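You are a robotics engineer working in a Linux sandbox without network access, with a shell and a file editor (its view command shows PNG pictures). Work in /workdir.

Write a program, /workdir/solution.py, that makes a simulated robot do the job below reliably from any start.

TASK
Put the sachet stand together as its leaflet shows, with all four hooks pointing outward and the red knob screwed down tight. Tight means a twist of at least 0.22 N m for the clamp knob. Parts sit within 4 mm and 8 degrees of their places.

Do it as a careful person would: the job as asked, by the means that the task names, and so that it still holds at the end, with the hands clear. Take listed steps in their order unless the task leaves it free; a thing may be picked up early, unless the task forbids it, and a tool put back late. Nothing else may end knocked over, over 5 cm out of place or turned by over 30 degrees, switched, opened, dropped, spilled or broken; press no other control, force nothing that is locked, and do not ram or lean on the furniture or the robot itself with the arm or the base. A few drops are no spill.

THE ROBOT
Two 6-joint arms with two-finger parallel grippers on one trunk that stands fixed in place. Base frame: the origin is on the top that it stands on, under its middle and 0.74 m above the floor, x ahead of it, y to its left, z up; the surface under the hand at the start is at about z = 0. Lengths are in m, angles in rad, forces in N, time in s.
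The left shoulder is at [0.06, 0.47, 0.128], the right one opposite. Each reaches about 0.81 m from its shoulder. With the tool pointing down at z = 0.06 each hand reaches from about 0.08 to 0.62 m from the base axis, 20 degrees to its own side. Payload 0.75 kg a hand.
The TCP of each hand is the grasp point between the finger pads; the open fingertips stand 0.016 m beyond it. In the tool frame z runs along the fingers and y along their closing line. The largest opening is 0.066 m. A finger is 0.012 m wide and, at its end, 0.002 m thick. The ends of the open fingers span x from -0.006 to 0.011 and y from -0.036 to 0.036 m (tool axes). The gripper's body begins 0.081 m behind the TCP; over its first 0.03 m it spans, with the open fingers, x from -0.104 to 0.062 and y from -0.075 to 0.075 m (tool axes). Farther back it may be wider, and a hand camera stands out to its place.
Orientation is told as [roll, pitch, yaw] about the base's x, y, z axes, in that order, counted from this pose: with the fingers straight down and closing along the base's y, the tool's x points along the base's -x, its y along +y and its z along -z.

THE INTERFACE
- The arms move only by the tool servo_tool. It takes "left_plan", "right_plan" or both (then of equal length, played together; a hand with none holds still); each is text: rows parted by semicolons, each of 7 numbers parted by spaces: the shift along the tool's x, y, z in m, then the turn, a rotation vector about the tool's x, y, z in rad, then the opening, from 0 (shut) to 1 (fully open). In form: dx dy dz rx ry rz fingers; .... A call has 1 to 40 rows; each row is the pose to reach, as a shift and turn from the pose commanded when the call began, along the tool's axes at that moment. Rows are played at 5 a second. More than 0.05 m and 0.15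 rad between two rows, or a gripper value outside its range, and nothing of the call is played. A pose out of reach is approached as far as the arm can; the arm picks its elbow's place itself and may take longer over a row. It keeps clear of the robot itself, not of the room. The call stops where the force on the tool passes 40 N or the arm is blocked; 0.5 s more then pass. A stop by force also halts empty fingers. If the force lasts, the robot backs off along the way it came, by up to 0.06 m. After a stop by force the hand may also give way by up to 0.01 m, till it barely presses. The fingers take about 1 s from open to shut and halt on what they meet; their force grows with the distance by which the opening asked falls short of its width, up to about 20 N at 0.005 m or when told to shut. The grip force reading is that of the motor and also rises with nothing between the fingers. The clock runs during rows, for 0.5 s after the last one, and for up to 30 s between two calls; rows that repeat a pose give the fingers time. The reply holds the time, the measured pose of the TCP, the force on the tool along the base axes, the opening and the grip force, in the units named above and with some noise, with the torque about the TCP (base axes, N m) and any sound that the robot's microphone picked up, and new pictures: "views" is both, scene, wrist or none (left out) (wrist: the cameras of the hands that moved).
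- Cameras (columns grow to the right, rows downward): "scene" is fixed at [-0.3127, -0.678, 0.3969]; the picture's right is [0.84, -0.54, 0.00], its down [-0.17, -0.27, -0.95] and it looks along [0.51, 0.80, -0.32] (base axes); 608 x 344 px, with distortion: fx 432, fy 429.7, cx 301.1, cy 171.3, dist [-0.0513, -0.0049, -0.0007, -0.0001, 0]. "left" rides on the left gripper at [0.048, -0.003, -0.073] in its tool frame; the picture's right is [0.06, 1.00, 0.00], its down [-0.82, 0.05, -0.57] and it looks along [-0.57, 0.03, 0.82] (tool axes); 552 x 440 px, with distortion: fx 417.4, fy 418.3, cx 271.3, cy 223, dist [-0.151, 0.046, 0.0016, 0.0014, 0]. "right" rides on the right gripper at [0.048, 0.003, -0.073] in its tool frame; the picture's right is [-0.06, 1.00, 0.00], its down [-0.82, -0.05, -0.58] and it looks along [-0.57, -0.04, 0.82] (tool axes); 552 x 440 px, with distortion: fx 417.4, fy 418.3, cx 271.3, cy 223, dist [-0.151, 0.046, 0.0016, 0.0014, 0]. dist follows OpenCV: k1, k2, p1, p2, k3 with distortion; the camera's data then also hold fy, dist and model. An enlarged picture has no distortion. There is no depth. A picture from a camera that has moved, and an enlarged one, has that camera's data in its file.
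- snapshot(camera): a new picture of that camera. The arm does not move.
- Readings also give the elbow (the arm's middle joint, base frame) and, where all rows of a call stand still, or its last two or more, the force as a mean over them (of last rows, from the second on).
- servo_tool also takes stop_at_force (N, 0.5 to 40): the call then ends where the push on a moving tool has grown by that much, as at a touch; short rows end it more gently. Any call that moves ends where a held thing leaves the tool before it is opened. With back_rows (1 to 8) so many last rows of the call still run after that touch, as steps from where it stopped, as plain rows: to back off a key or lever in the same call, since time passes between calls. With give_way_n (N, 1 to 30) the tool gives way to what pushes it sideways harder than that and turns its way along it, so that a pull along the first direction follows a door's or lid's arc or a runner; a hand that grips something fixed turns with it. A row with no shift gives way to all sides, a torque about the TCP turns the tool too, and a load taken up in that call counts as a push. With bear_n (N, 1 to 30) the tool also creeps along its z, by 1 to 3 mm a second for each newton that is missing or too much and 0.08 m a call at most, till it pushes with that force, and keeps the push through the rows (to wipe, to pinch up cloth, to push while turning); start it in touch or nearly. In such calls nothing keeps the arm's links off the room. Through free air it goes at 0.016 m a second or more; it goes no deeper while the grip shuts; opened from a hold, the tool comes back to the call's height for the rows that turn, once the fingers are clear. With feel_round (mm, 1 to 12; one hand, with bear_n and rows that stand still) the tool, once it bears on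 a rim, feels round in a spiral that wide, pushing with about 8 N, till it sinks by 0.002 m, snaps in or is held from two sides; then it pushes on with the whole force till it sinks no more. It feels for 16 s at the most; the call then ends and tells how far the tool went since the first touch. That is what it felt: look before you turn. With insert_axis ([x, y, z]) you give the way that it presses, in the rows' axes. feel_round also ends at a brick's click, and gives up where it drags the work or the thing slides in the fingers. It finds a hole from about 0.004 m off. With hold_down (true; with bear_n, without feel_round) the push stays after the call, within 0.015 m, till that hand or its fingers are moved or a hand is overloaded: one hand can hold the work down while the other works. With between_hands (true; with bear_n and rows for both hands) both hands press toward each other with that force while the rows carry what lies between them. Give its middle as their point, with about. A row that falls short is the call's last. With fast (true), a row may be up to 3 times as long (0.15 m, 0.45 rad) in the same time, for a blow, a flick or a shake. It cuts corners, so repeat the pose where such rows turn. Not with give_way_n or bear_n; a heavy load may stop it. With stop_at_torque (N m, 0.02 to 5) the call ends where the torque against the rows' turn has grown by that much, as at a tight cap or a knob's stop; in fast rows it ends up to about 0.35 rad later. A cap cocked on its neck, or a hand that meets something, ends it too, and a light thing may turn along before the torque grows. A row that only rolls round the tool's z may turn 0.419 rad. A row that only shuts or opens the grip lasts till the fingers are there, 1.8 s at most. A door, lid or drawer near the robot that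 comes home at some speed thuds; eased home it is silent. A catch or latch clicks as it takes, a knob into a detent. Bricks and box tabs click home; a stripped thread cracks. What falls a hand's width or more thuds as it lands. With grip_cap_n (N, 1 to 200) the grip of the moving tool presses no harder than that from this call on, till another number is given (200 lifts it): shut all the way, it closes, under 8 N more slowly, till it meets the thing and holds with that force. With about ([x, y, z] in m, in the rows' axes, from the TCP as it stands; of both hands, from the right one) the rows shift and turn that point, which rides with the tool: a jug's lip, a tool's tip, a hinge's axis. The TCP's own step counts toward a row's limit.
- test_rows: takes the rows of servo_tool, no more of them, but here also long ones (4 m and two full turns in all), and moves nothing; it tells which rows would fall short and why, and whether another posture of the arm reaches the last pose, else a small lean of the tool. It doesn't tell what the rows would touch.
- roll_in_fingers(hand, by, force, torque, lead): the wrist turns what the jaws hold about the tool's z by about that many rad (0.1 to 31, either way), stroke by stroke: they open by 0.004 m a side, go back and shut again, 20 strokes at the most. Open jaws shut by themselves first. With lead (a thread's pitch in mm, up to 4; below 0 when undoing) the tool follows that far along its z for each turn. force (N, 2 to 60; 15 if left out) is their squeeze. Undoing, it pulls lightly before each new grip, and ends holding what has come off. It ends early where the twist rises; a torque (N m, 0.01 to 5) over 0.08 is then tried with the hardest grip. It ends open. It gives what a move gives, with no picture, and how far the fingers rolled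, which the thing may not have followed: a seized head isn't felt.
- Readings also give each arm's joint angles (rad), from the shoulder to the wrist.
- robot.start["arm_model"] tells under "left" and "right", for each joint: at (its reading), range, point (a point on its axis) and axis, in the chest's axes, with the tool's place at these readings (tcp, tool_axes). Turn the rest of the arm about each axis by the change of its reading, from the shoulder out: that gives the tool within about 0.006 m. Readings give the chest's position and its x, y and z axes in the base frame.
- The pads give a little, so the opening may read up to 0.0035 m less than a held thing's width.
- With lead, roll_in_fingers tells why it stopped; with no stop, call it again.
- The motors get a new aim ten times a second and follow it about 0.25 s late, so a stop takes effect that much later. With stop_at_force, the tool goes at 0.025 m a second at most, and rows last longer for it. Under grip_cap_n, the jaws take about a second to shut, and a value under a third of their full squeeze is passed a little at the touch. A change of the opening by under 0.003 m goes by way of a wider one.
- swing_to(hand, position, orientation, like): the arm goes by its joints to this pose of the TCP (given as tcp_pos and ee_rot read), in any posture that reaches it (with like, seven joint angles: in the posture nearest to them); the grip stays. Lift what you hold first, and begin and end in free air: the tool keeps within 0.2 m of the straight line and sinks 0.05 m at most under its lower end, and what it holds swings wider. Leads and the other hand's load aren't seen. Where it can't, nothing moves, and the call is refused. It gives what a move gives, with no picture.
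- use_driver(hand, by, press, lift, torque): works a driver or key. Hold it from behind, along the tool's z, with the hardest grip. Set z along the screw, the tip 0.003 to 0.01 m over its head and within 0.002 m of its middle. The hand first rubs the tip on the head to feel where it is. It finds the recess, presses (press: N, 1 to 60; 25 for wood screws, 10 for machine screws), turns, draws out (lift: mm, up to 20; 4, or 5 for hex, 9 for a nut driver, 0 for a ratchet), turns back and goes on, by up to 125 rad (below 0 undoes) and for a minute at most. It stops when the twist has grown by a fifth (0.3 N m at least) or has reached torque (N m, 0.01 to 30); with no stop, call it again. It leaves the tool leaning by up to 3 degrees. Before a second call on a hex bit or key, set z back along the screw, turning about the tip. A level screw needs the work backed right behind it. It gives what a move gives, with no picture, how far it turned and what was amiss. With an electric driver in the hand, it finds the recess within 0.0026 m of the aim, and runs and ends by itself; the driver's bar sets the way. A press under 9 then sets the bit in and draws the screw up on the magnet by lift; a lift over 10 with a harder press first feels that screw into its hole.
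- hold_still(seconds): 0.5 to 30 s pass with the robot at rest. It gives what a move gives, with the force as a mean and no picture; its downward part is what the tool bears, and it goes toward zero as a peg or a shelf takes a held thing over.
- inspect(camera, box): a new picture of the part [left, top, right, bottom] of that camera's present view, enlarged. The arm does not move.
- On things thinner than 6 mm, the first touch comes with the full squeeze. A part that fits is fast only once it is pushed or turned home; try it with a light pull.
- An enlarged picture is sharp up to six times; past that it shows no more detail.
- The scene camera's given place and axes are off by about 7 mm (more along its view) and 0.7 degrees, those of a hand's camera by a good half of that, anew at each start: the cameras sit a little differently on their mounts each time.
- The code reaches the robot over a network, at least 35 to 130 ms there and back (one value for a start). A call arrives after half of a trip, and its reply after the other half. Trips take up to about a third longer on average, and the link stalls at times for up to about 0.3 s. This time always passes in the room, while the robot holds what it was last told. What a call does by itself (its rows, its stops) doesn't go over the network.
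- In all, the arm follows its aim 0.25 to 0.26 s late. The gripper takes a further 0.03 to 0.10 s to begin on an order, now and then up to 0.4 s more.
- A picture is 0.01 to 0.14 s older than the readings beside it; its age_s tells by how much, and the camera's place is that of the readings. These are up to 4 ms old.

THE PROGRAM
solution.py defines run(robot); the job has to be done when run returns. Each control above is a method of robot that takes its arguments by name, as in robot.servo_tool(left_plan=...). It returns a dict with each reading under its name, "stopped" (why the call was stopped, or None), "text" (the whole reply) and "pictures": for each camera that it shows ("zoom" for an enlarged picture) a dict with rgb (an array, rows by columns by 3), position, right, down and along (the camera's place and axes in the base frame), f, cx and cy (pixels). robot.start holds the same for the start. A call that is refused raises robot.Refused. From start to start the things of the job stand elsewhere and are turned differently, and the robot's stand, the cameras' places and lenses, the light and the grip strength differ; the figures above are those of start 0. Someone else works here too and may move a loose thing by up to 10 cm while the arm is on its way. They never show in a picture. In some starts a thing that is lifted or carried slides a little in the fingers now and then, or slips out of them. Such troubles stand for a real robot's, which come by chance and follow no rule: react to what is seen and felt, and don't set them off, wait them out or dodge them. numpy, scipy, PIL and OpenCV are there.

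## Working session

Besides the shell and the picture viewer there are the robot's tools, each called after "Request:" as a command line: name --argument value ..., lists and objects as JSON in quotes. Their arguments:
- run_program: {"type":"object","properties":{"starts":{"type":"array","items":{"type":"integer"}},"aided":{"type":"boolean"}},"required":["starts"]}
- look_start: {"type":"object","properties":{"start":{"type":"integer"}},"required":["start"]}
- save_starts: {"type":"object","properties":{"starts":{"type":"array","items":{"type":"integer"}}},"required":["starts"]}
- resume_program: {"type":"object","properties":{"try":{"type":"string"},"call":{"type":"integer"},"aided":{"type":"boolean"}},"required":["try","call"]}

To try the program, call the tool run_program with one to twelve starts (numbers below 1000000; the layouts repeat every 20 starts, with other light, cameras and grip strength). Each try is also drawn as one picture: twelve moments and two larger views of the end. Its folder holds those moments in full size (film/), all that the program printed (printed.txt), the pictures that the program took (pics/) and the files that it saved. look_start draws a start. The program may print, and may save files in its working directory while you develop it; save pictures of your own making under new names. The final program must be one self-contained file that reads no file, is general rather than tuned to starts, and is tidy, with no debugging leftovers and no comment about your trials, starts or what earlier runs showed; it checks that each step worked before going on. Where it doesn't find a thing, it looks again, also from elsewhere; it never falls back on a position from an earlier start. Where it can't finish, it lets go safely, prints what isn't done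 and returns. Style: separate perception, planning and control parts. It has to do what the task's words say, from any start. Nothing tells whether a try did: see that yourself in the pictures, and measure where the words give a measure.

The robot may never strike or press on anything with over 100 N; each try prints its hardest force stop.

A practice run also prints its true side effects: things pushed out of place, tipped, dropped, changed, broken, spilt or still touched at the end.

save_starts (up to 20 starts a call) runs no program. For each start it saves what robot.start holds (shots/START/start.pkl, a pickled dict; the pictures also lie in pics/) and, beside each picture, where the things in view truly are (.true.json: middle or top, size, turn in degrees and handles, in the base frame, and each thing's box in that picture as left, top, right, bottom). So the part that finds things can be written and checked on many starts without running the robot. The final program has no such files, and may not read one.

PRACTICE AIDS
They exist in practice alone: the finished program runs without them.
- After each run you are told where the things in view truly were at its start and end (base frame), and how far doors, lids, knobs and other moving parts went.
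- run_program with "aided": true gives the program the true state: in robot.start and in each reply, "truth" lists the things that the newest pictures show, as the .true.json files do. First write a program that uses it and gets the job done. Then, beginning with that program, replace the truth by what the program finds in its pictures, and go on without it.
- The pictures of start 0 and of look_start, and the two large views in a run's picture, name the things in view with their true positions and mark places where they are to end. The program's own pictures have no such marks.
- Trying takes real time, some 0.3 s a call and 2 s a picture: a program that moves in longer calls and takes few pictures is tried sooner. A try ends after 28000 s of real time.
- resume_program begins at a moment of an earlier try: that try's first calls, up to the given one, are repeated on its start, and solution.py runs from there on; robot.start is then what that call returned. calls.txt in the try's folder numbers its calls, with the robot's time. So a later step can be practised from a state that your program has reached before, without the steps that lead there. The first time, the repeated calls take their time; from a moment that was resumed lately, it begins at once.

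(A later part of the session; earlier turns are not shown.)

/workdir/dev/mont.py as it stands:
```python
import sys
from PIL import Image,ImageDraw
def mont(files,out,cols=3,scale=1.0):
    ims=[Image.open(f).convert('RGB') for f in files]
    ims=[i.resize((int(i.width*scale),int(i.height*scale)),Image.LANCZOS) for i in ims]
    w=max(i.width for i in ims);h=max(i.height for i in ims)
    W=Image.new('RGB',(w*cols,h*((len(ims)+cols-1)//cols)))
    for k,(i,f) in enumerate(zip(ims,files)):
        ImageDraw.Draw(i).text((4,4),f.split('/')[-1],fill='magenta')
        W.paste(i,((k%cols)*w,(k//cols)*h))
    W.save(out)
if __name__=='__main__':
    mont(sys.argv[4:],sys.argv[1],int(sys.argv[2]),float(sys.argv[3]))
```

```bash
cd /workdir; ls runs/*start10; cat runs/*start10/printed.txt
```

```text
calls.txt
film
film.png
log.pkl
pics
printed.txt
solution.py
right  cmd [ 0.25 -0.3   0.3 ] err [ 3.1  1.9 -1. ] [-0.   0.1  0. ] [6.1, 4.4, 4.5] None 0.8s
left  cmd [0.25 0.2  0.3 ] err [ 2.2 -3.9 -3.5] [ 0.2  0.2 -0.1] [6.6, -9.4, 5.1] None 0.8s
left survey cmd [0.2899 0.1301 0.2926] err [-13.7  23.    4.1] [-3.4 -7.3 12.9] [-8.5, 11.9, -9.8] None 1.5s
left survey cmd [0.1857 0.2    0.2926] err [-21.8  -4.4 -16.7] [-2.6 -6.9 12.3] [5.9, -7.9, 6.0] None 1.5s
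left hub cmd [0.22   0.1762 0.1   ] err [ 4.9 -4.7 -2.1] [-3.8 -7.5 13. ] [1.0, -1.6, 4.3] None 2.1s
left hub cmd [0.1941 0.2044 0.0972] err [  0.2  -9.9 -17.3] [-2.5 -7.  12.5] [2.3, -8.2, -0.3] None 1.9s
left hub cmd [0.216  0.1881 0.1019] err [ 0.6 -1.6 -7.9] [-3.3 -7.4 12.2] [-3.3, 7.9, -1.1] None 1.9s
left hub cmd [0.2377 0.2161 0.0972] err [-14.5 -21.2  -3.4] [  -2.2  -21.6 -112.9] [-3.9, 4.6, -0.1] None 1.9s
left  cmd [0.25 0.25 0.2 ] err [ -26.2  -54.9 -106.2] [ -2.7   3.8 145.7] [-2.2, 2.5, -1.0] None 0.5s
left knob cmd [0.3619 0.2127 0.1047] err [-138.9  -14.7  -13.1] [-36.6  27.9 122.5] [0.0, -0.7, 3.3] None 1.0s
left knob cmd [0.4293 0.1975 0.1219] err [-234.6   60.5  -62.5] [-34.7  27.4 123.5] [5.4, -6.6, -1.6] None 1.9s
left  cmd [0.33 0.15 0.24] err [-78.9 139.5 -39.3] [-34.5  27.9 123.6] [-2.3, 1.5, -6.1] None 0.9s
left posttop cmd [0.3488 0.095  0.1916] err [-50.8 211.7 -42.3] [-35.   28.  123.2] [-9.2, 4.5, -3.4] None 2.2s
left posttop cmd [0.3621 0.1269 0.1916] err [-93.5 167.5 -49.2] [-34.1  27.3 124.3] [5.5, -7.7, 1.6] None 1.5s
left  cmd [0.33 0.15 0.24] err [-75.6 138.5 -34.8] [-34.2  27.5 123.5] [6.4, -4.7, 3.9] None 0.9s
left posttop cmd [0.3935 0.0959 0.2132] err [-124.9  248.6  -68.2] [-35.8  27.3 123.1] [-1.3, -0.5, 5.0] None 1.4s
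left  cmd [0.3  0.2  0.24] err [-72.5  43.2 -10.9] [-35.3  27.9 123.4] [-3.3, 4.3, -6.2] None 0.8s
left post cmd [0.2924 0.1966 0.157 ] err [-36.    1.2  10.2] [-35.2  27.9 123.4] [-3.8, 8.9, -4.0] None 1.7s
left  cmd [0.25 0.3  0.3 ] err [ -87.8 -115.9    9.6] [-33.8  25.7 123.7] [1.7, -0.3, -4.3] None 0.8s
right survey cmd [ 0.2899 -0.1601  0.2926] err [ -8.7 -28.9   2.8] [ 2.  -5.1 -8.7] [-6.5, -9.2, -8.1] None 1.6s
right survey cmd [ 0.1857 -0.2     0.2926] err [ -9.9 -10.5 -12.7] [ 1.1 -4.6 -8.2] [5.7, 6.8, 5.8] None 1.4s
right foot cmd [ 0.2746 -0.0583  0.1313] err [ 18.4 -23.1   5.4] [ 1.6 -4.7 -8.7] [-6.3, -11.1, -1.9] None 1.7s
right foot cmd [ 0.2051 -0.1319  0.1185] err [13.3 -9.5 -7.1] [ 1.3 -4.9 -8.6] [1.1, 8.1, -0.5] None 1.7s
right foot cmd [ 0.285  -0.1588  0.24  ] err [ -7.2 -26.9   1.7] [ 2.  -4.6 -8.6] [-6.2, -5.5, -6.1] None 1.9s
right  cmd [ 0.3  -0.25  0.2 ] err [-12.3 -23.4  -3.6] [ 1.7 -4.1 -8.5] [5.6, 5.2, 3.0] None 0.6s
right hookholder cmd [ 0.2669 -0.2     0.0997] err [  1.  -20.1  -0.4] [ 2.  -4.8 -8.3] [-1.1, -8.2, -0.1] None 2.2s
right hookholder cmd [ 0.307  -0.2468  0.1103] err [ -8.4 -24.9  -6.6] [ 1.5 -3.9 -8.3] [-1.4, 0.2, -6.6] None 2.0s
right hookholder cmd [ 0.3439 -0.2057  0.1163] err [ -2.8 -30.9   4.5] [ 2.4 -4.7 -8.9] [-6.1, -5.7, -2.3] None 2.2s
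right hook cmd [ 0.2547 -0.2406  0.091 ] err [ -1.1 -12.8  -4.6] [ 1.7 -4.3 -8.2] [4.2, 6.5, -1.3] None 1.2s
right hook cmd [ 0.2771 -0.2394  0.0923] err [ -4.8 -19.6  -1.5] [ 1.9 -4.8 -7.8] [-2.8, -2.7, -0.2] None 2.2s
right hook cmd [ 0.2417 -0.2331  0.0855] err [ -0.2 -11.8  -2.1] [ 2.6 -4.9 -8.2] [-0.9, -2.1, 2.0] None 2.1s
right  cmd [ 0.25 -0.15  0.2 ] err [ -0.5 -21.1   0.8] [ 2.  -5.1 -8.2] [-3.8, -7.7, -3.8] None 0.8s
right fingers cmd [ 0.25 -0.05  0.26] err [ 10.  -22.5   1.4] [ 1.8 -4.7 -8.4] [-1.2, -10.0, -4.8] None 1.9s
right fingers cmd [ 0.25 -0.05  0.26] err [ 10.  -22.3   1.7] [ 1.8 -4.8 -8.4] [-0.3, -6.5, -1.5] None 1.5s
right fingers cmd [ 0.25 -0.05  0.26] err [ 10.3 -22.    2. ] [ 1.9 -4.8 -8.3] [-0.8, -6.7, -2.5] None 1.5s
right fingers cmd [ 0.25 -0.05  0.26] err [ 10.4 -21.9   2.2] [ 1.9 -4.9 -8.4] [-0.2, -3.3, -0.3] None 1.5s
right fingers cmd [ 0.25 -0.05  0.26] err [ 10.  -21.6   2.1] [ 1.9 -5.  -8.4] [0.1, -0.8, 0.7] None 1.5s
time 65.35918378829956
```

```bash
cd /workdir; python3 -c "
import pickle
d=pickle.load(open('runs/004_start10/log.pkl','rb'))
for i in (2,10,12,14):
    r=d['log'][i]['rep']; print(i,[k for k in r.keys() if 'left' not in k and 'right' not in k]); print('\n'.join(l for l in r['text'].split('\n') if not l.startswith('right_') and 'chest' not in l)[:900]); print()
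print(d['log'][5]['rep'].keys())
"; python3 dev/mont.py tmp/a.png 4 0.8 $(ls runs/004_start10/pics/*.png | grep -v 000_ | head -10) $(ls runs/004_start10/pics/*.png | tail -24 | head -6); python3 dev/mont.py tmp/b.png 4 0.8 $(ls runs/004_start10/pics/*.png | tail -18 | head -16)
```

```text
2 ['stopped', 'text', 'time_s', 'chest position', 'chest axes', 'truth', 'pictures']
time_s: 5.3
left_tcp_pos: [0.2762, 0.1531, 0.2967]
left_ee_rot: [0.035, 0.3, -0.548]
left_force: [-8.5, 11.9, -9.8]
left_wrist_torque: [-0.13, -0.2, 0.05]
left_opening: 0.0664
left_finger_force: 0.0
left_joint angles: [0.932, 0.342, 0.0, 0.902, 0.096, 2.189, 0.422]
left_elbow: [0.1514, 0.3418, 0.39]
left hand out of reach, approached as far as the arm can: row 6 (row 6: joint 5 at its end (1 is at the shoulder); short by 0.013 m and 0.122 rad)
left joints allow a turn about the tool's z of: [3.316, -2.618]

10 ['stopped', 'text', 'time_s', 'chest position', 'chest axes', 'truth', 'pictures']
time_s: 18.4
left_tcp_pos: [0.2232, 0.1949, 0.0938]
left_ee_rot: [-0.007, 0.058, 2.025]
left_force: [-3.9, 4.6, -0.1]
left_wrist_torque: [-0.06, -0.07, -0.03]
left_opening: 0.0664
left_finger_force: 0.2
left_joint angles: [1.037, -0.059, 0.0, 2.108, -0.002, 1.033, 3.061]
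left_elbow: [0.0837, 0.4332, 0.4297]
left hand out of reach, approached as far as the arm can: row 7 (row 7: joint 6 at its end (1 is at the shoulder); short by 0.001 m and 0.175 rad)
left joints allow a turn about the tool's z of: [6.109, 0.0]

12 ['stopped', 'text', 'time_s', 'chest position', 'chest axes', 'truth', 'pictures']
time_s: 19.2
left_tcp_pos: [0.2238, 0.1951, 0.0938]
left_ee_rot: [0.009, 0.06, 2.044]
left_force: [-2.2, 2.5, -1.0]
left_wrist_torque: [0.05, -0.03, 0.0]
left_opening: 0.0664
left_finger_force: 0.0
left_joint angles: [1.025, -0.059, 0.0, 2.108, 0.014, 1.033, 3.06]
left_elbow: [0.0828, 0.4337, 0.4319]
left hand out of reach, approached as far as the arm can: row 1 (row 1: joint 6 at its end (1 is at the shoulder); short by 0.007 m and 0.122 rad)
left joints allow a turn about the tool's z of: [6.109, 0.0]

14 ['stopped', 'text', '3.02 times; it has an f, cx and cy of its own', 'truth', 'pictures']
3.02 times; it has an f, cx and cy of its own

dict_keys(['stopped', 'text', '2.10 times; it has an f, cx and cy of its own', 'truth', 'pictures'])
```

View /workdir/tmp/a.png

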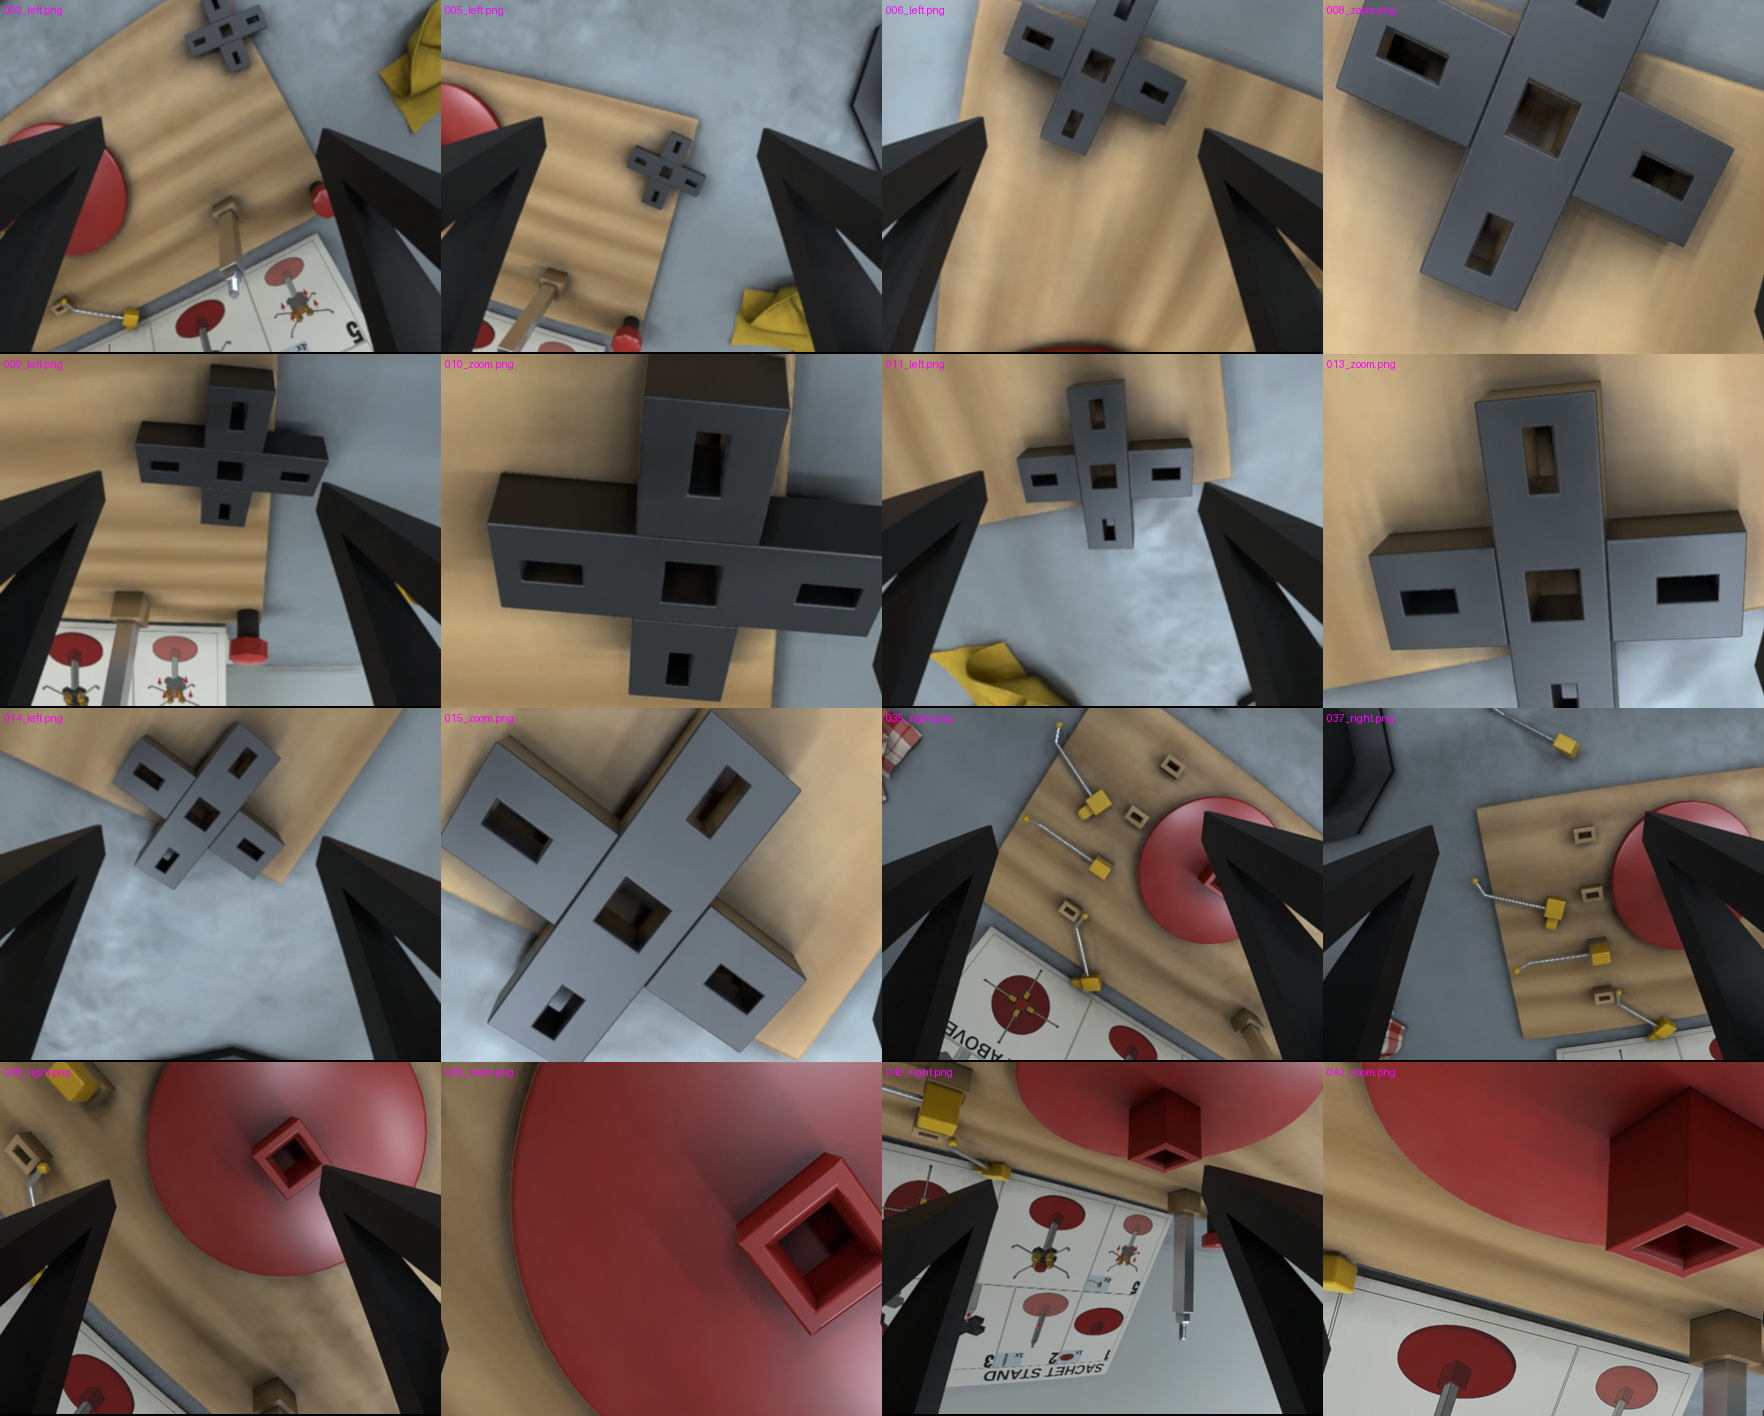

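View /workdir/tmp/b.png

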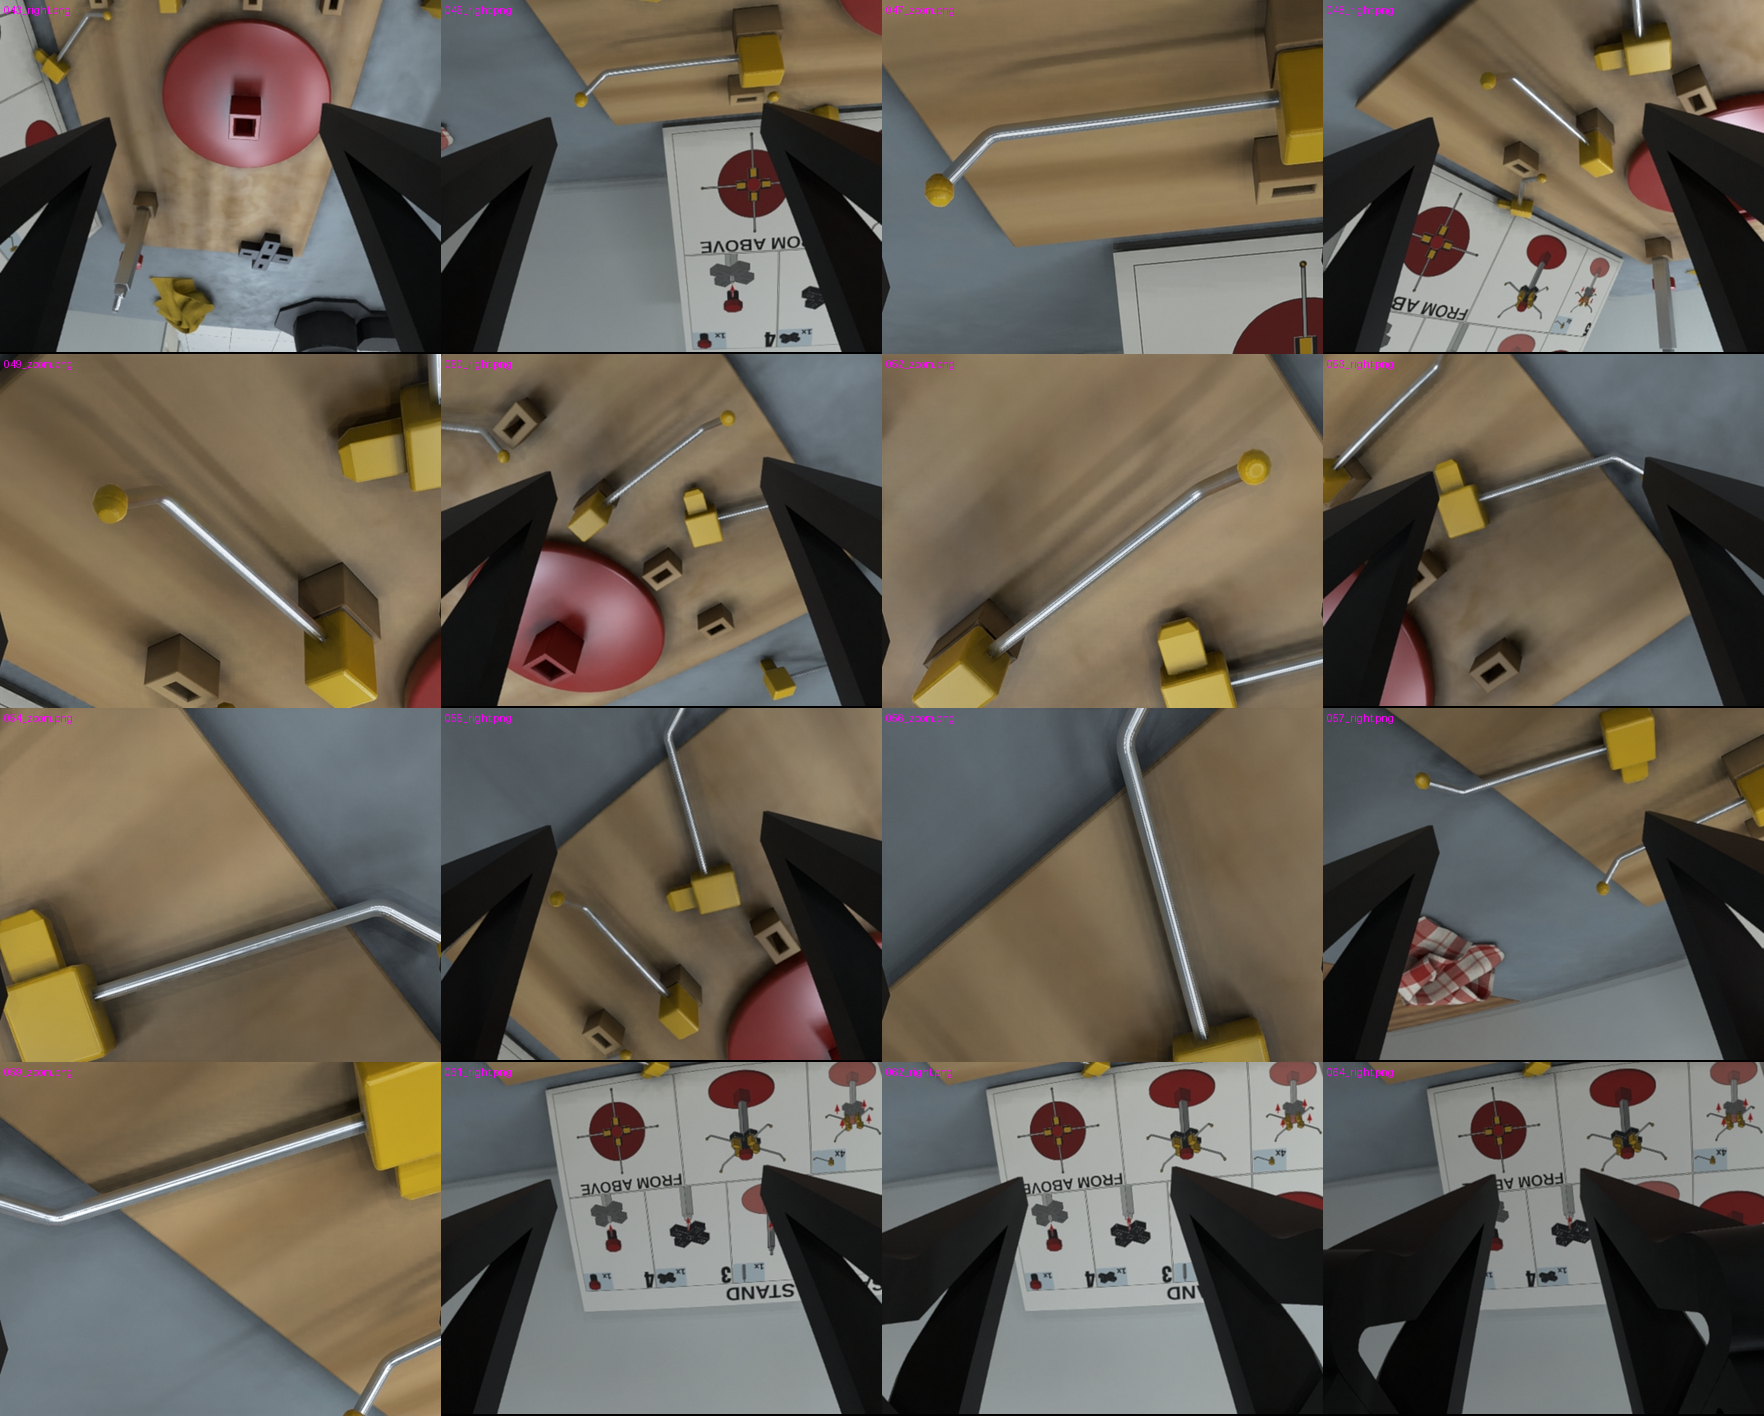

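```bash
cd /workdir; cat > dev/kin0.py <<'EOF'
import numpy as np,pickle
from scipy.spatial.transform import Rotation as Rot
np.set_printoptions(precision=4,suppress=True,linewidth=170)
R0=np.diag([-1.,1,-1])
def rot(rpy): return Rot.from_euler('xyz',rpy).as_matrix()@R0
d=pickle.load(open('runs/004_start10/log.pkl','rb'))
def fk(m,q,pts=False):
    R=np.eye(3);t=np.zeros(3);P=[];A=[]
    for a,p,dq in zip(np.array(m['axis']),np.array(m['point']),np.array(q)-m['at']):
        P.append(R@p+t);A.append(R@a)
        if np.linalg.norm(a)<.5: continue
        Q=Rot.from_rotvec(a/np.linalg.norm(a)*dq).as_matrix()
        t=t+R@(p-Q@p);R=R@Q
    if pts: return np.array(P),np.array(A)
    return R@m['tcp']+t+[0,0,.128],R@np.array(m['tool_axes']).T
for side in('left','right'):
    m=d['start']['arm_model'][side]
    print(side,fk(m,np.zeros(7)));print(np.hstack(fk(m,np.zeros(7),True))); print(m['range'])
    for e in d['log'][:]:
        r=e['rep']
        if e['side']!=side or side+'_tcp_pos' not in r: continue
        p,R=fk(m,r[side+'_joint angles'])
        c=r['pictures'].get(side)
        s=''
        if c is not None:
            Rr=rot(r[side+'_ee_rot']); s=(Rr.T@(c['position']-r[side+'_tcp_pos'])*1e3).round(1), (Rr.T@c['along']).round(4)
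        print(((p-r[side+'_tcp_pos'])*1e3).round(1),np.degrees(Rot.from_matrix(R@rot(r[side+'_ee_rot']).T).as_rotvec()).round(2),*s)
EOF
python3 dev/kin0.py | awk 'NR<24 || (NR>32 && NR<56)'
```

```text
left (array([0.1195, 0.47  , 0.9278]), array([[ 1.    ,  0.0009, -0.0008],
       [-0.0008,  1.    , -0.0001],
       [ 0.0008,  0.    ,  1.    ]]))
[[ 0.06    0.47   -0.048   0.      0.     -1.    ]
 [ 0.06    0.47    0.      0.      1.      0.    ]
 [ 0.06    0.47    0.      0.      0.      0.    ]
 [ 0.1196  0.47    0.3001  0.      1.     -0.    ]
 [ 0.1195  0.47    0.5     0.      0.     -1.    ]
 [ 0.1195  0.4699  0.6     0.      1.      0.    ]
 [ 0.1196  0.47    0.7048 -0.      0.0001 -1.    ]]
[[-3.05433, 3.05433], [-1.81514, 1.22173], [0.0, 0.0], [0.03491, 3.10669], [-3.05433, 3.05433], [-1.8326, 2.19911], [-3.05433, 3.05433]]
[-0.2  0.2 -0.3] [0.04 0.06 0.02]
[-0.2 -0.  -0.4] [ 0.05  0.02 -0.01] [ 47.3  -2.7 -72.6] [-0.5738  0.0356  0.8182]
[-0.2  0.1 -0.4] [ 0.02  0.01 -0.01] [ 47.3  -2.7 -72.5] [-0.5749  0.035   0.8174]
[-0.3  0.2 -0. ] [-0.04  0.09 -0.04] [ 47.6  -2.5 -72.3] [-0.5738  0.0345  0.8182]
[0.3 0.1 0.4] [-0.01 -0.03  0.09] [ 47.3  -2.9 -72.5] [-0.5748  0.0361  0.8176]
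[ 0.2 -0.2  0.3] [-0.04 -0.01 -0.01] [ 48.   -3.  -72.4] [-0.575   0.0343  0.8174]
[-0.1 -0.1 -0.2] [-0.03  0.02 -0.08] [ 47.9  -3.2 -72.5] [-0.5741  0.0336  0.8181]
[ 0.2  0.2 -0.2] [ 0.06 -0.05 -0.07]
[ 0.3  0.4 -0.4] [0.06 0.02 0.01] [ 47.7  -3.2 -72.4] [-0.5743  0.0342  0.8179]
[ 0.5 -0.1  0.8] [-0.05 -0.25 -0.03] [ 47.4  -2.6 -72.8] [-0.5751  0.0324  0.8174]
[-0.  -0.3  0.4] [-0.06 -0.07  0.01]
[ 0.1  0.3 -0.1] [-0.01 -0.01  0.09] [ 47.9  -3.  -72.5] [-0.5745  0.0337  0.8178]
[[ 0.06   -0.47   -0.048   0.      0.      1.    ]
 [ 0.06   -0.47    0.     -0.0001  1.      0.    ]
 [ 0.06   -0.47    0.      0.      0.      0.    ]
 [ 0.1195 -0.47    0.3001 -0.0001  1.     -0.    ]
 [ 0.1195 -0.47    0.5001 -0.0001  0.      1.    ]
 [ 0.1195 -0.47    0.6    -0.0001  1.     -0.    ]
 [ 0.1195 -0.47    0.7047 -0.0001  0.      1.    ]]
[[-3.05433, 3.05433], [-1.81514, 1.22173], [0.0, 0.0], [0.03491, 3.10669], [-3.05433, 3.05433], [-1.8326, 2.19911], [-3.05433, 3.05433]]
[-0.1  0.1 -0.2] [-0.03 -0.06  0.07]
[-0.   0.1 -0. ] [ 0.04 -0.04 -0.1 ] [ 47.4   3.3 -73.3] [-0.5754 -0.0343  0.8172]
[-0.3 -0.2  0.4] [0.08 0.04 0.05] [ 47.4   3.2 -73.4] [-0.574  -0.0327  0.8182]
[ 0.3 -0.   0.1] [-0.04 -0.08 -0.02] [ 46.9   2.8 -73. ] [-0.5745 -0.0348  0.8178]
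[-0.   0.1  0.3] [0.01 0.01 0.01] [ 47.2   3.  -72.8] [-0.5743 -0.0344  0.8179]
[ 0.2 -0.1  0.3] [ 0.13 -0.11 -0.04] [ 47.1   2.4 -73.2] [-0.576  -0.0357  0.8167]
[-0.2  0.   0.3] [ 0.03 -0.09  0.02]
[0.  0.3 0.2] [ 0.05 -0.03  0.08] [ 47.4   3.4 -72.7] [-0.5742 -0.0342  0.818 ]
[-0.3  0.3  0.5] [ 0.03  0.   -0.  ] [ 47.1   3.3 -72.9] [-0.5747 -0.0349  0.8176]
[-0.3 -0.2  0.1] [-0.   -0.01  0.03] [ 47.8   2.2 -73.3] [-0.574  -0.0368  0.818 ]
[-0.  -0.3 -0.2] [-0.01  0.01  0.05] [ 47.8   2.2 -73.1] [-0.5743 -0.0354  0.8179]
[0.1 0.3 0.2] [ 0.1  -0.06 -0.04] [ 47.1   3.2 -73.5] [-0.5752 -0.0343  0.8172]
[0.6 0.  0.3] [ 0.02 -0.02 -0.08] [ 47.5   3.7 -73.1] [-0.5739 -0.0347  0.8182]
[-0.1 -0.2 -0. ] [-0.07 -0.01 -0.03]
[ 0.2 -0.2  0. ] [-0.01  0.03 -0.01] [ 47.3   3.7 -73. ] [-0.5741 -0.034   0.8181]
```

```bash
cd /workdir; cat > dev/base.py <<'EOF'
import numpy as np, time, pickle
from scipy.spatial.transform import Rotation as Rot
np.set_printoptions(precision=4,suppress=True,linewidth=170)
R0=np.diag([-1.,1,-1])
def rot(rpy): return Rot.from_euler('xyz',rpy).as_matrix()@R0
def pose(R=np.eye(3),p=(0,0,0)):
    T=np.eye(4);T[:3,:3]=R;T[:3,3]=p;return T
inv=np.linalg.inv
def Ry(a): c,s=np.cos(a),np.sin(a); return np.array([[c,0,s],[0,1,0],[-s,0,c]])
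def Rz(a): c,s=np.cos(a),np.sin(a); return np.array([[c,-s,0],[s,c,0],[0,0,1]])
LO=np.array([-3.05,-1.81,0.035,-3.05,-1.83,-3.05]);HI=np.array([3.05,1.22,3.1,3.05,2.199,3.05])
def sh(side): return np.array([.06,.47 if side=='left' else -.47,.128]),(-1 if side=='left' else 1)
def fk(side,q):
    S,s=sh(side); A=Rz(s*q[0])@Ry(q[1]); B=A@Ry(q[2]); C=B@Rz(s*q[3])@Ry(q[4])@Rz(s*q[5])
    return pose(C,S+A@[.0595,0,.3]+B@[0,0,.3]+C@[0,0,.2])
def ik(side,T):
    S,s=sh(side); w=T[:3,3]-.2*T[:3,2]-S; a=np.hypot(.0595,.3); g=np.arctan2(.0595,.3); d=np.linalg.norm(w)
    c=(d*d-a*a-.09)/(2*a*.3)
    if abs(c)>1: return None
    e=np.arccos(c); q1=np.arctan2(w[1],w[0]); q2=np.arctan2(np.hypot(w[0],w[1]),w[2])-np.arctan2(.3*np.sin(e),a+.3*np.cos(e))-g; q3=e+g
    M=(Rz(q1)@Ry(q2+q3)).T@T[:3,:3]
    q5=np.arccos(np.clip(M[2,2],-1,1));q4=np.arctan2(M[1,2],M[0,2]);q6=np.arctan2(M[2,1],-M[2,0])
    if abs(q4)>2.2: q4-=np.pi*np.sign(q4);q5=-q5;q6-=np.pi*np.sign(q6)
    q=np.array([s*q1,q2,q3,s*q4,q5,s*q6])
    return q if (q>LO).all() and (q<HI).all() else None
LOG=[]
class Arm:
    def __init__(s,robot,side):
        s.r=robot; s.side=side; s.rep=robot.start; s.T=s.read(); s.g=1.0
    def read(s): return pose(rot(s.rep[s.side+'_ee_rot']),s.rep[s.side+'_tcp_pos'])
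    def q(s): return np.delete(s.rep[s.side+'_joint angles'],2)
    def note(s,rep,tag,quiet=False):
        s.rep=rep; LOG.append(dict(side=s.side,T=s.T,g=s.g,rep=rep,tag=tag))
        extra=[l for l in rep['text'].split('\n') if not l.startswith(('left_','right_','chest','time_s','left joints','right joints'))]
        qc=ik(s.side,s.T)
        if not quiet: print(s.side[0],tag,'err',np.round((s.read()-s.T)[:3,3]*1e3,1),'dq',None if qc is None else np.round((s.q()-qc)*1e3).astype(int),'F',rep[s.side+'_force'],rep[s.side+'_wrist_torque'],'op',rep[s.side+'_opening'],rep['stopped'] or '',extra or '')
        return rep
    def rows(s,Ts,g=None,views='none',tag='',quiet=False,**kw):
        g=s.g if g is None else g
        D=[inv(s.T)@T for T in Ts]
        txt='; '.join(' '.join('%.6f'%v for v in [*d[:3,3],*Rot.from_matrix(d[:3,:3]).as_rotvec(),g]) for d in D)
        rep=s.r.servo_tool(**{s.side+'_plan':txt},views=views,**kw)
        s.T=Ts[-1]; s.g=g
        return s.note(rep,tag,quiet)
    def swing(s,T,tag='swing'):
        rep=s.r.swing_to(hand=s.side,position=list(T[:3,3]),orientation=list(Rot.from_matrix(T[:3,:3]@R0).as_euler('xyz')))
        s.T=T; return s.note(rep,tag)
    def go(s,T,hold=1,step=0.035,joint=True,**kw):
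        q0=ik(s.side,s.T);q1=ik(s.side,T)
        if q1 is None: print('UNREACHABLE',kw.get('tag'),T[:3,3]); return None
        n=1
        while True:
            if joint:
                Ts=[fk(s.side,q0+(q1-q0)*k/n) for k in range(n+1)]
                for k in range(n+1): Ts[k][:3,3]=s.T[:3,3]+(T[:3,3]-s.T[:3,3])*k/n
            else:
                w=Rot.from_matrix(s.T[:3,:3].T@T[:3,:3]).as_rotvec()
                Ts=[pose(s.T[:3,:3]@Rot.from_rotvec(w*k/n).as_matrix(),s.T[:3,3]+(T[:3,3]-s.T[:3,3])*k/n) for k in range(n+1)]
            D=[inv(a)@b for a,b in zip(Ts,Ts[1:])]
            if all(np.linalg.norm(d[:3,3])<step and Rot.from_matrix(d[:3,:3]).magnitude()<.145 for d in D): break
            n+=1
        Ts=Ts[1:]+[Ts[-1]]*hold
        while len(Ts)>40: s.rows(Ts[:30],quiet=True); Ts=Ts[30:]
        return s.rows(Ts,**kw)
    def to(s,p,yaw=0,pitch=0,**kw): return s.go(pose(rot([0,np.radians(pitch),np.radians(yaw)]),p),**kw)
    def by(s,d,**kw): return s.go(pose(p=d)@s.T,**kw)
    def zoom(s,box,tag='',cam=None):
        rep=s.r.inspect(camera=cam or s.side,box=box)
        LOG.append(dict(side=s.side,T=s.T,g=s.g,rep=rep,tag=tag)); return rep
    def look(s,P,d,yaw,pitch=0,tag='',zoom=None,up=0.25):
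        R=rot([0,np.radians(pitch),np.radians(yaw)])
        a=np.arctan2(.57,.82)-up
        q=np.array([.048,0,-.073])+d*np.array([-np.sin(a),0,np.cos(a)])
        rep=s.go(pose(R,np.array(P)-R@q),views='wrist',tag=tag)
        if zoom and rep: s.zoom(zoom,tag+'_z')
        return rep
def dump(robot): pickle.dump(dict(start=robot.start,log=LOG),open('log.pkl','wb'))
def truth(rep,name): return [t for t in rep['truth'] if t['name']==name]
EOF
cat dev/base.py > solution.py; cat >> solution.py <<'EOF'
def run(robot):
    t0=time.time()
    L=Arm(robot,'left'); R=Arm(robot,'right')
    try:
        R.swing(pose(rot([0,0,0]),[0.25,-0.3,0.25]))
        L.swing(pose(rot([0,0,0]),[0.25,0.2,0.25]))
        Z=[171,20,371,200]
        knob=[0.428,0.201,0.035]
        L.look(knob,0.2,-10,-35,'knob',Z)
        L.look(knob,0.19,-70,10,'knob',Z)
        L.to([0.33,0.2,0.24],-30)
        top=[0.394,0.095,0.155]
        L.look(top,0.15,0,-45,'posttop',Z)
        L.look(top,0.15,-45,-45,'posttop',Z)
        L.to([0.33,0.15,0.24],-30)
        L.look(top,0.15,-60,0,'posttop',Z)
        L.to([0.3,0.2,0.24],-30)
        L.look([0.394,0.095,0.08],0.26,-45,-35,'post',up=0.1)
        L.look([0.394,0.095,0.03],0.22,-20,-35,'postfoot',Z)
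        L.to([0.25,0.2,0.2],-70)
        L.to([0.25,0.0,0.2],-70,views='wrist',tag='A')
        for k in range(3): L.note(robot.hold_still(seconds=2),'hold')
        P=L.read()[:3,3]
        for ax in range(3):
          for sg in (-1,1):
            out=[]
            for k in range(10):
                d=np.zeros(3);d[ax]=sg*0.001*(1 if ax==0 else -1)
                L.by(d,quiet=True,hold=1); out.append(((L.read()[:3,3]-P)*1e3).round(1).tolist()); 
            print('axis',ax,sg,'cmd',((L.T[:3,3]-P)*1e3).round(1),out); L.by([0,0,0],views='wrist',tag='step')
        # joint dither
        for rep in range(4):
            T=pose(p=np.random.randn(3)*0.003)@L.T; q=ik('left',T)
            L.rows([fk('left',q+0.02*a*np.array([.6,.6,1,1,1,1])) for a in (1,-.9,.8,-.7,.6,-.5,.4,-.3,.2,-.1,0,0)],tag='dither1',views='wrist')
        for rep in range(4):
            T=pose(p=np.random.randn(3)*0.003)@L.T; q=ik('left',T)
            L.rows([fk('left',q+0.02*a*np.array([.6,.6,1,1,1,1])) for a in np.repeat((1,-.85,.7,-.55,.4,-.25,0),2)],tag='dither2',views='wrist')
        q=ik('left',L.T)
        for a in (.03,-.03,.03,-.03,0):
            L.rows([fk('left',q+a*np.array([1,-.5,1,1,1,1]))]*2,tag='jointstep%.2f'%a,views='wrist')
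    finally:
        dump(robot); print('time',time.time()-t0)
EOF
```

```text
(no output)
```

Request:
run_program --starts '[10]' --aided true

```text
start 10: the program ran to its end; ended at 130 s after 102 calls; force stops 0; side effects: none; picture: runs/005_start10/film.png
truly, at the start (base frame, m): stand foot middle [0.269, -0.068, 0.033], turned 0.0 degrees; square post middle [0.394, 0.095, 0.092], turned -90.0 degrees; cross hub middle [0.22, 0.195, 0.017], turned 81.0 degrees; display hook middle [0.271, -0.259, 0.016], turned -111.0 degrees; display hook middle [0.091, -0.211, 0.007], turned -129.0 degrees; display hook middle [0.334, -0.218, 0.029], turned -90.0 degrees; display hook middle [0.439, -0.136, 0.019], turned -135.0 degrees; clamp knob middle [0.428, 0.201, 0.033], turned 100.0 degrees; stand kit board middle [0.309, -0.035, 0.017], turned -90.0 degrees; stand leaflet middle [0.579, -0.035, 0.133], turned -90.0 degrees; red dishcloth middle [0.398, -0.514, 0.019]; yellow duster middle [0.365, 0.435, 0.014]
truly, at the end (base frame, m): stand foot middle [0.269, -0.068, 0.033], turned 0.0 degrees; square post middle [0.394, 0.095, 0.092], turned -90.0 degrees; cross hub middle [0.22, 0.195, 0.017], turned 81.0 degrees; display hook middle [0.271, -0.259, 0.016], turned -111.0 degrees; display hook middle [0.091, -0.211, 0.007], turned -129.0 degrees; display hook middle [0.334, -0.218, 0.029], turned -90.0 degrees; display hook middle [0.439, -0.136, 0.019], turned -135.0 degrees; clamp knob middle [0.428, 0.201, 0.033], turned 100.0 degrees; stand kit board middle [0.309, -0.035, 0.017], turned -90.0 degrees; stand leaflet middle [0.579, -0.035, 0.133], turned -90.0 degrees; red dishcloth middle [0.398, -0.514, 0.019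]
 [ -0.7  -2.8 -23.4] dq [ 4 45  4 -2  1  3] F [7.3, -17.3, 5.4] [0.21, 0.06, 0.01] op 0.0664  
axis 1 1 cmd [ 0.2 -0.8  7.5] [[-0.5, 6.4, -15.6], [-0.2, 6.7, -14.7], [-0.1, 6.1, -12.2], [0.0, 5.5, -10.3], [0.4, 4.7, -7.6], [0.4, 3.7, -5.7], [0.8, 3.5, -3.9], [0.9, 2.5, -1.4], [0.5, 1.5, 1.0], [0.8, 1.3, 1.3]]
l step err [ 0.6  1.9 -6.1] dq [-2  0 20 -2 -6 -5] F [-6.3, 15.4, -6.8] [-0.2, -0.07, 0.01] op 0.0664  
axis 2 -1 cmd [ 0.2 -0.8 17.5] [[0.8, 0.9, 1.8], [0.7, 1.0, 3.4], [0.7, 0.8, 3.8], [0.3, 1.0, 3.8], [0.4, 0.8, 6.6], [0.2, 0.5, 7.3], [0.3, 0.2, 7.8], [0.2, 0.4, 9.2], [0.2, 0.5, 9.4], [0.3, 0.5, 10.6]]
l step err [ 0.1  1.1 -6.8] dq [ 0  3 18 -2 -6 -3] F [-6.4, 16.6, -7.7] [-0.2, -0.08, -0.01] op 0.0664  
axis 2 1 cmd [ 0.2 -0.8  7.5] [[0.3, 0.2, 10.8], [0.3, 0.2, 10.7], [0.7, -0.4, 10.5], [0.7, -0.9, 8.6], [1.0, -0.9, 7.5], [0.9, -1.0, 5.3], [0.9, -1.0, 4.4], [0.7, -0.6, 0.8], [0.7, -0.7, 0.6], [0.9, -0.9, -0.6]]
l step err [ 0.6  0.  -8.3] dq [ 0 14  5 -2  1 -3] F [2.1, -7.4, 4.6] [0.23, 0.06, -0.02] op 0.0664  
l dither1 err [ 0.4 -0.4 -8.4] dq [ 0  9 13  0 -8 -2] F [2.5, -8.1, 4.3] [0.19, 0.1, -0.03] op 0.0664  
l dither1 err [-0.4  0.4 -5.6] dq [-1 10  4  0  4 -1] F [-2.0, 5.6, -0.1] [0.07, 0.07, -0.04] op 0.0664  
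l dither1 err [  2.   -0.3 -20.2] dq [-3 35  6 -3  2 -1] F [3.0, -8.2, 1.0] [0.18, 0.16, 0.0] op 0.0664  
l dither1 err [  0.1  -1.1 -17.4] dq [ 1 27 13  0 -6  2] F [0.1, -2.6, -1.1] [-0.17, -0.16, 0.0] op 0.0664  
l dither2 err [ 0.8 -0.  -9.6] dq [ 1 17  3 -5  1  1] F [-2.7, 6.4, -2.7] [-0.23, -0.02, -0.01] op 0.0664  
l dither2 err [  1.1  -0.3 -10.1] dq [-1 14  9 -2 -2 -6] F [4.7, -10.5, 5.5] [0.19, 0.11, -0.03] op 0.0664  
l dither2 err [  0.4  -0.7 -13.5] dq [ 1 19 11 -2 -7 -3] F [3.5, -10.4, 4.3] [0.24, 0.0, -0.01] op 0.0664  
l dither2 err [ 0.8 -0.4 -9. ] dq [ 0 13  8 -3 -3 -6] F [3.3, -9.6, 5.8] [0.22, 0.07, 0.0] op 0.0664  
l jointstep0.03 err [  2.3  -2.5 -12.2] dq [-2 26 -3 -2 -3 -6] F [3.6, -6.3, 3.0] [-0.18, -0.17, 0.01] op 0.0664  
l jointstep-0.03 err [-1.8 -0.6 -8.4] dq [ 4 19 -2  2 10  3] F [-1.1, 1.6, 1.4] [0.17, 0.13, 0.02] op 0.0664  
l jointstep0.03 err [  3.5  -3.8 -19.8] dq [ -2  44 -10  -6  -3  -6] F [6.6, -16.9, 4.6] [-0.15, -0.11, -0.01] op 0.0664  
l jointstep-0.03 err [ -3.8  -1.  -12. ] dq [ 8 17 10  2  4  9] F [-6.3, 14.7, -6.5] [0.21, 0.14, 0.02] op 0.0664  
l jointstep0.00 err [  2.   -3.  -13.1] dq [  0  31 -10  -3  -1  -2] F [4.3, -10.8, 4.4] [-0.18, -0.16, 0.03] op 0.0664  
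time 81.5000581741333
```

```bash
cd /workdir; D=$(ls -d runs/*start10 | tail -1); head -32 $D/printed.txt; python3 dev/mont.py tmp/a.png 4 0.8 $(ls $D/pics/*.png | grep -v 000_ | head -16)
```

```text
r swing err [ 3.7  2.2 -5.1] dq [-2 23 -1  0 -8 -6] F [5.7, 4.1, 3.1] [0.1, -0.21, 0.02] op 0.0662  
l swing err [ 3.1 -3.  -9.4] dq [-2 32 -3  0  2 -5] F [6.6, -8.8, 4.4] [0.11, 0.12, -0.04] op 0.0664  
l knob err [-0.8 -0.8  0.7] dq [ 1 -2 -1  6  1 -2] F [0.2, -2.1, 4.1] [0.14, 0.1, 0.13] op 0.0664  
l knob err [-2.3  1.  -6.1] dq [  1  -2  24  -2 -14   3] F [-11.1, 8.0, -3.2] [-0.08, -0.22, 0.02] op 0.0664  
l  err [  4.6  -2.7 -12.8] dq [-3 38 -5 -2 -1 -4] F [9.8, -8.4, 3.7] [-0.08, -0.17, -0.06] op 0.0664  
l posttop err [ 0.5  1.6 -0.6] dq [ -7  -2  -2  15   2 -15] F [0.6, -0.5, 4.9] [0.16, 0.11, 0.18] op 0.0664  
l posttop err [  0.4  -1.5 -15.6] dq [ 4 35 -4 -9 11 12] F [6.1, -8.7, 1.6] [0.25, 0.1, 0.05] op 0.0664  
l  err [-2.   1.7 -5.2] dq [ 1 -4 23 -2 -9 -2] F [-8.1, 9.0, -6.6] [-0.14, -0.19, 0.0] op 0.0664  
l posttop err [-1.9 -0.9 -7.6] dq [ 5  6 17 -2 -4  7] F [-12.3, 13.0, -7.4] [-0.23, -0.12, 0.03] op 0.0664  
l  err [  2.2  -2.  -12.3] dq [ 1 33  1 -2  2 -3] F [7.6, -8.8, 4.3] [0.11, 0.24, 0.0] op 0.0664  
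l post err [ 0.5  0.5 -7.9] dq [-1 26 -6 -2 12  5] F [6.5, -8.1, 0.5] [0.17, 0.19, 0.09] op 0.0664  
l postfoot err [-3.9  4.2 -5.4] dq [ 3 -4 23 -3 -8  9] F [-3.0, 9.0, -1.2] [-0.2, 0.02, -0.13] op 0.0664  
l  err [ -0.2   1.2 -14.5] dq [ 2 30 15 -7 -4  4] F [-0.1, -0.8, -5.7] [-0.13, -0.15, 0.0] op 0.0664  
l A err [ 0.   2.1 -8. ] dq [  0  -2  29  -3 -13  -3] F [-6.1, 17.1, -7.7] [-0.16, -0.13, 0.0] op 0.0664  
l hold err [ 0.   1.6 -7.6] dq [  0   0  27  -3 -11  -3] F [-4.9, 14.7, -5.1] [-0.16, -0.15, -0.01] op 0.0664  
l hold err [-0.1  1.  -7.6] dq [  0   0  24  -3 -11  -3] F [-3.6, 11.4, -4.1] [-0.15, -0.11, 0.0] op 0.0664  
l hold err [-0.2  0.8 -7.5] dq [  0   2  24  -3 -11  -3] F [-3.5, 8.9, -3.6] [-0.12, -0.1, -0.03] op 0.0664  
axis 0 -1 cmd [-9.8 -0.8  7.5] [[0.0, -0.1, 0.0], [-0.4, -0.3, -0.1], [-0.7, -0.4, 0.0], [-2.3, -1.2, -0.1], [-2.8, -1.0, -0.2], [-3.7, -1.0, -0.2], [-4.7, -1.5, -1.0], [-4.9, -1.6, -1.0], [-6.4, -1.6, -1.6], [-7.4, -2.1, -1.9]]
l step err [ 2.3 -1.2 -9.6] dq [-2 24 -5 -3  2 -4] F [2.9, -6.7, 4.8] [0.13, 0.02, 0.0] op 0.0664  
axis 0 1 cmd [ 0.2 -0.8  7.5] [[-7.6, -2.0, -2.2], [-7.6, -2.1, -2.2], [-7.6, -2.0, -2.3], [-6.3, -1.6, -2.4], [-5.5, -1.4, -2.1], [-4.8, -1.0, -1.1], [-3.9, -0.9, -1.0], [-2.7, -0.5, -0.3], [-1.8, -0.1, -0.2], [-0.7, 0.3, 0.0]]
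l step err [-0.8  1.  -7.4] dq [ 2  5 17 -2 -4  0] F [-3.1, 8.1, -3.5] [-0.07, -0.07, 0.03] op 0.0664  
axis 1 -1 cmd [0.2 9.2 7.5] [[-0.5, 0.2, 0.1], [-0.5, 0.3, -0.1], [-0.8, 0.6, -2.4], [-0.4, 1.9, -5.7], [-0.4, 2.0, -5.9], [-0.9, 3.2, -10.4], [-0.2, 4.0, -11.3], [-0.4, 5.1, -14.7], [0.0, 5.6, -15.1], [-0.5, 6.3, -16.0]]
l step err [ -0.7  -2.8 -23.4] dq [ 4 45  4 -2  1  3] F [7.3, -17.3, 5.4] [0.21, 0.06, 0.01] op 0.0664  
axis 1 1 cmd [ 0.2 -0.8  7.5] [[-0.5, 6.4, -15.6], [-0.2, 6.7, -14.7], [-0.1, 6.1, -12.2], [0.0, 5.5, -10.3], [0.4, 4.7, -7.6], [0.4, 3.7, -5.7], [0.8, 3.5, -3.9], [0.9, 2.5, -1.4], [0.5, 1.5, 1.0], [0.8, 1.3, 1.3]]
l step err [ 0.6  1.9 -6.1] dq [-2  0 20 -2 -6 -5] F [-6.3, 15.4, -6.8] [-0.2, -0.07, 0.01] op 0.0664  
axis 2 -1 cmd [ 0.2 -0.8 17.5] [[0.8, 0.9, 1.8], [0.7, 1.0, 3.4], [0.7, 0.8, 3.8], [0.3, 1.0, 3.8], [0.4, 0.8, 6.6], [0.2, 0.5, 7.3], [0.3, 0.2, 7.8], [0.2, 0.4, 9.2], [0.2, 0.5, 9.4], [0.3, 0.5, 10.6]]
l step err [ 0.1  1.1 -6.8] dq [ 0  3 18 -2 -6 -3] F [-6.4, 16.6, -7.7] [-0.2, -0.08, -0.01] op 0.0664  
axis 2 1 cmd [ 0.2 -0.8  7.5] [[0.3, 0.2, 10.8], [0.3, 0.2, 10.7], [0.7, -0.4, 10.5], [0.7, -0.9, 8.6], [1.0, -0.9, 7.5], [0.9, -1.0, 5.3], [0.9, -1.0, 4.4], [0.7, -0.6, 0.8], [0.7, -0.7, 0.6], [0.9, -0.9, -0.6]]
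l step err [ 0.6  0.  -8.3] dq [ 0 14  5 -2  1 -3] F [2.1, -7.4, 4.6] [0.23, 0.06, -0.02] op 0.0664  
l dither1 err [ 0.4 -0.4 -8.4] dq [ 0  9 13  0 -8 -2] F [2.5, -8.1, 4.3] [0.19, 0.1, -0.03] op 0.0664  
l dither1 err [-0.4  0.4 -5.6] dq [-1 10  4  0  4 -1] F [-2.0, 5.6, -0.1] [0.07, 0.07, -0.04] op 0.0664  
l dither1 err [  2.   -0.3 -20.2] dq [-3 35  6 -3  2 -1] F [3.0, -8.2, 1.0] [0.18, 0.16, 0.0] op 0.0664  
```

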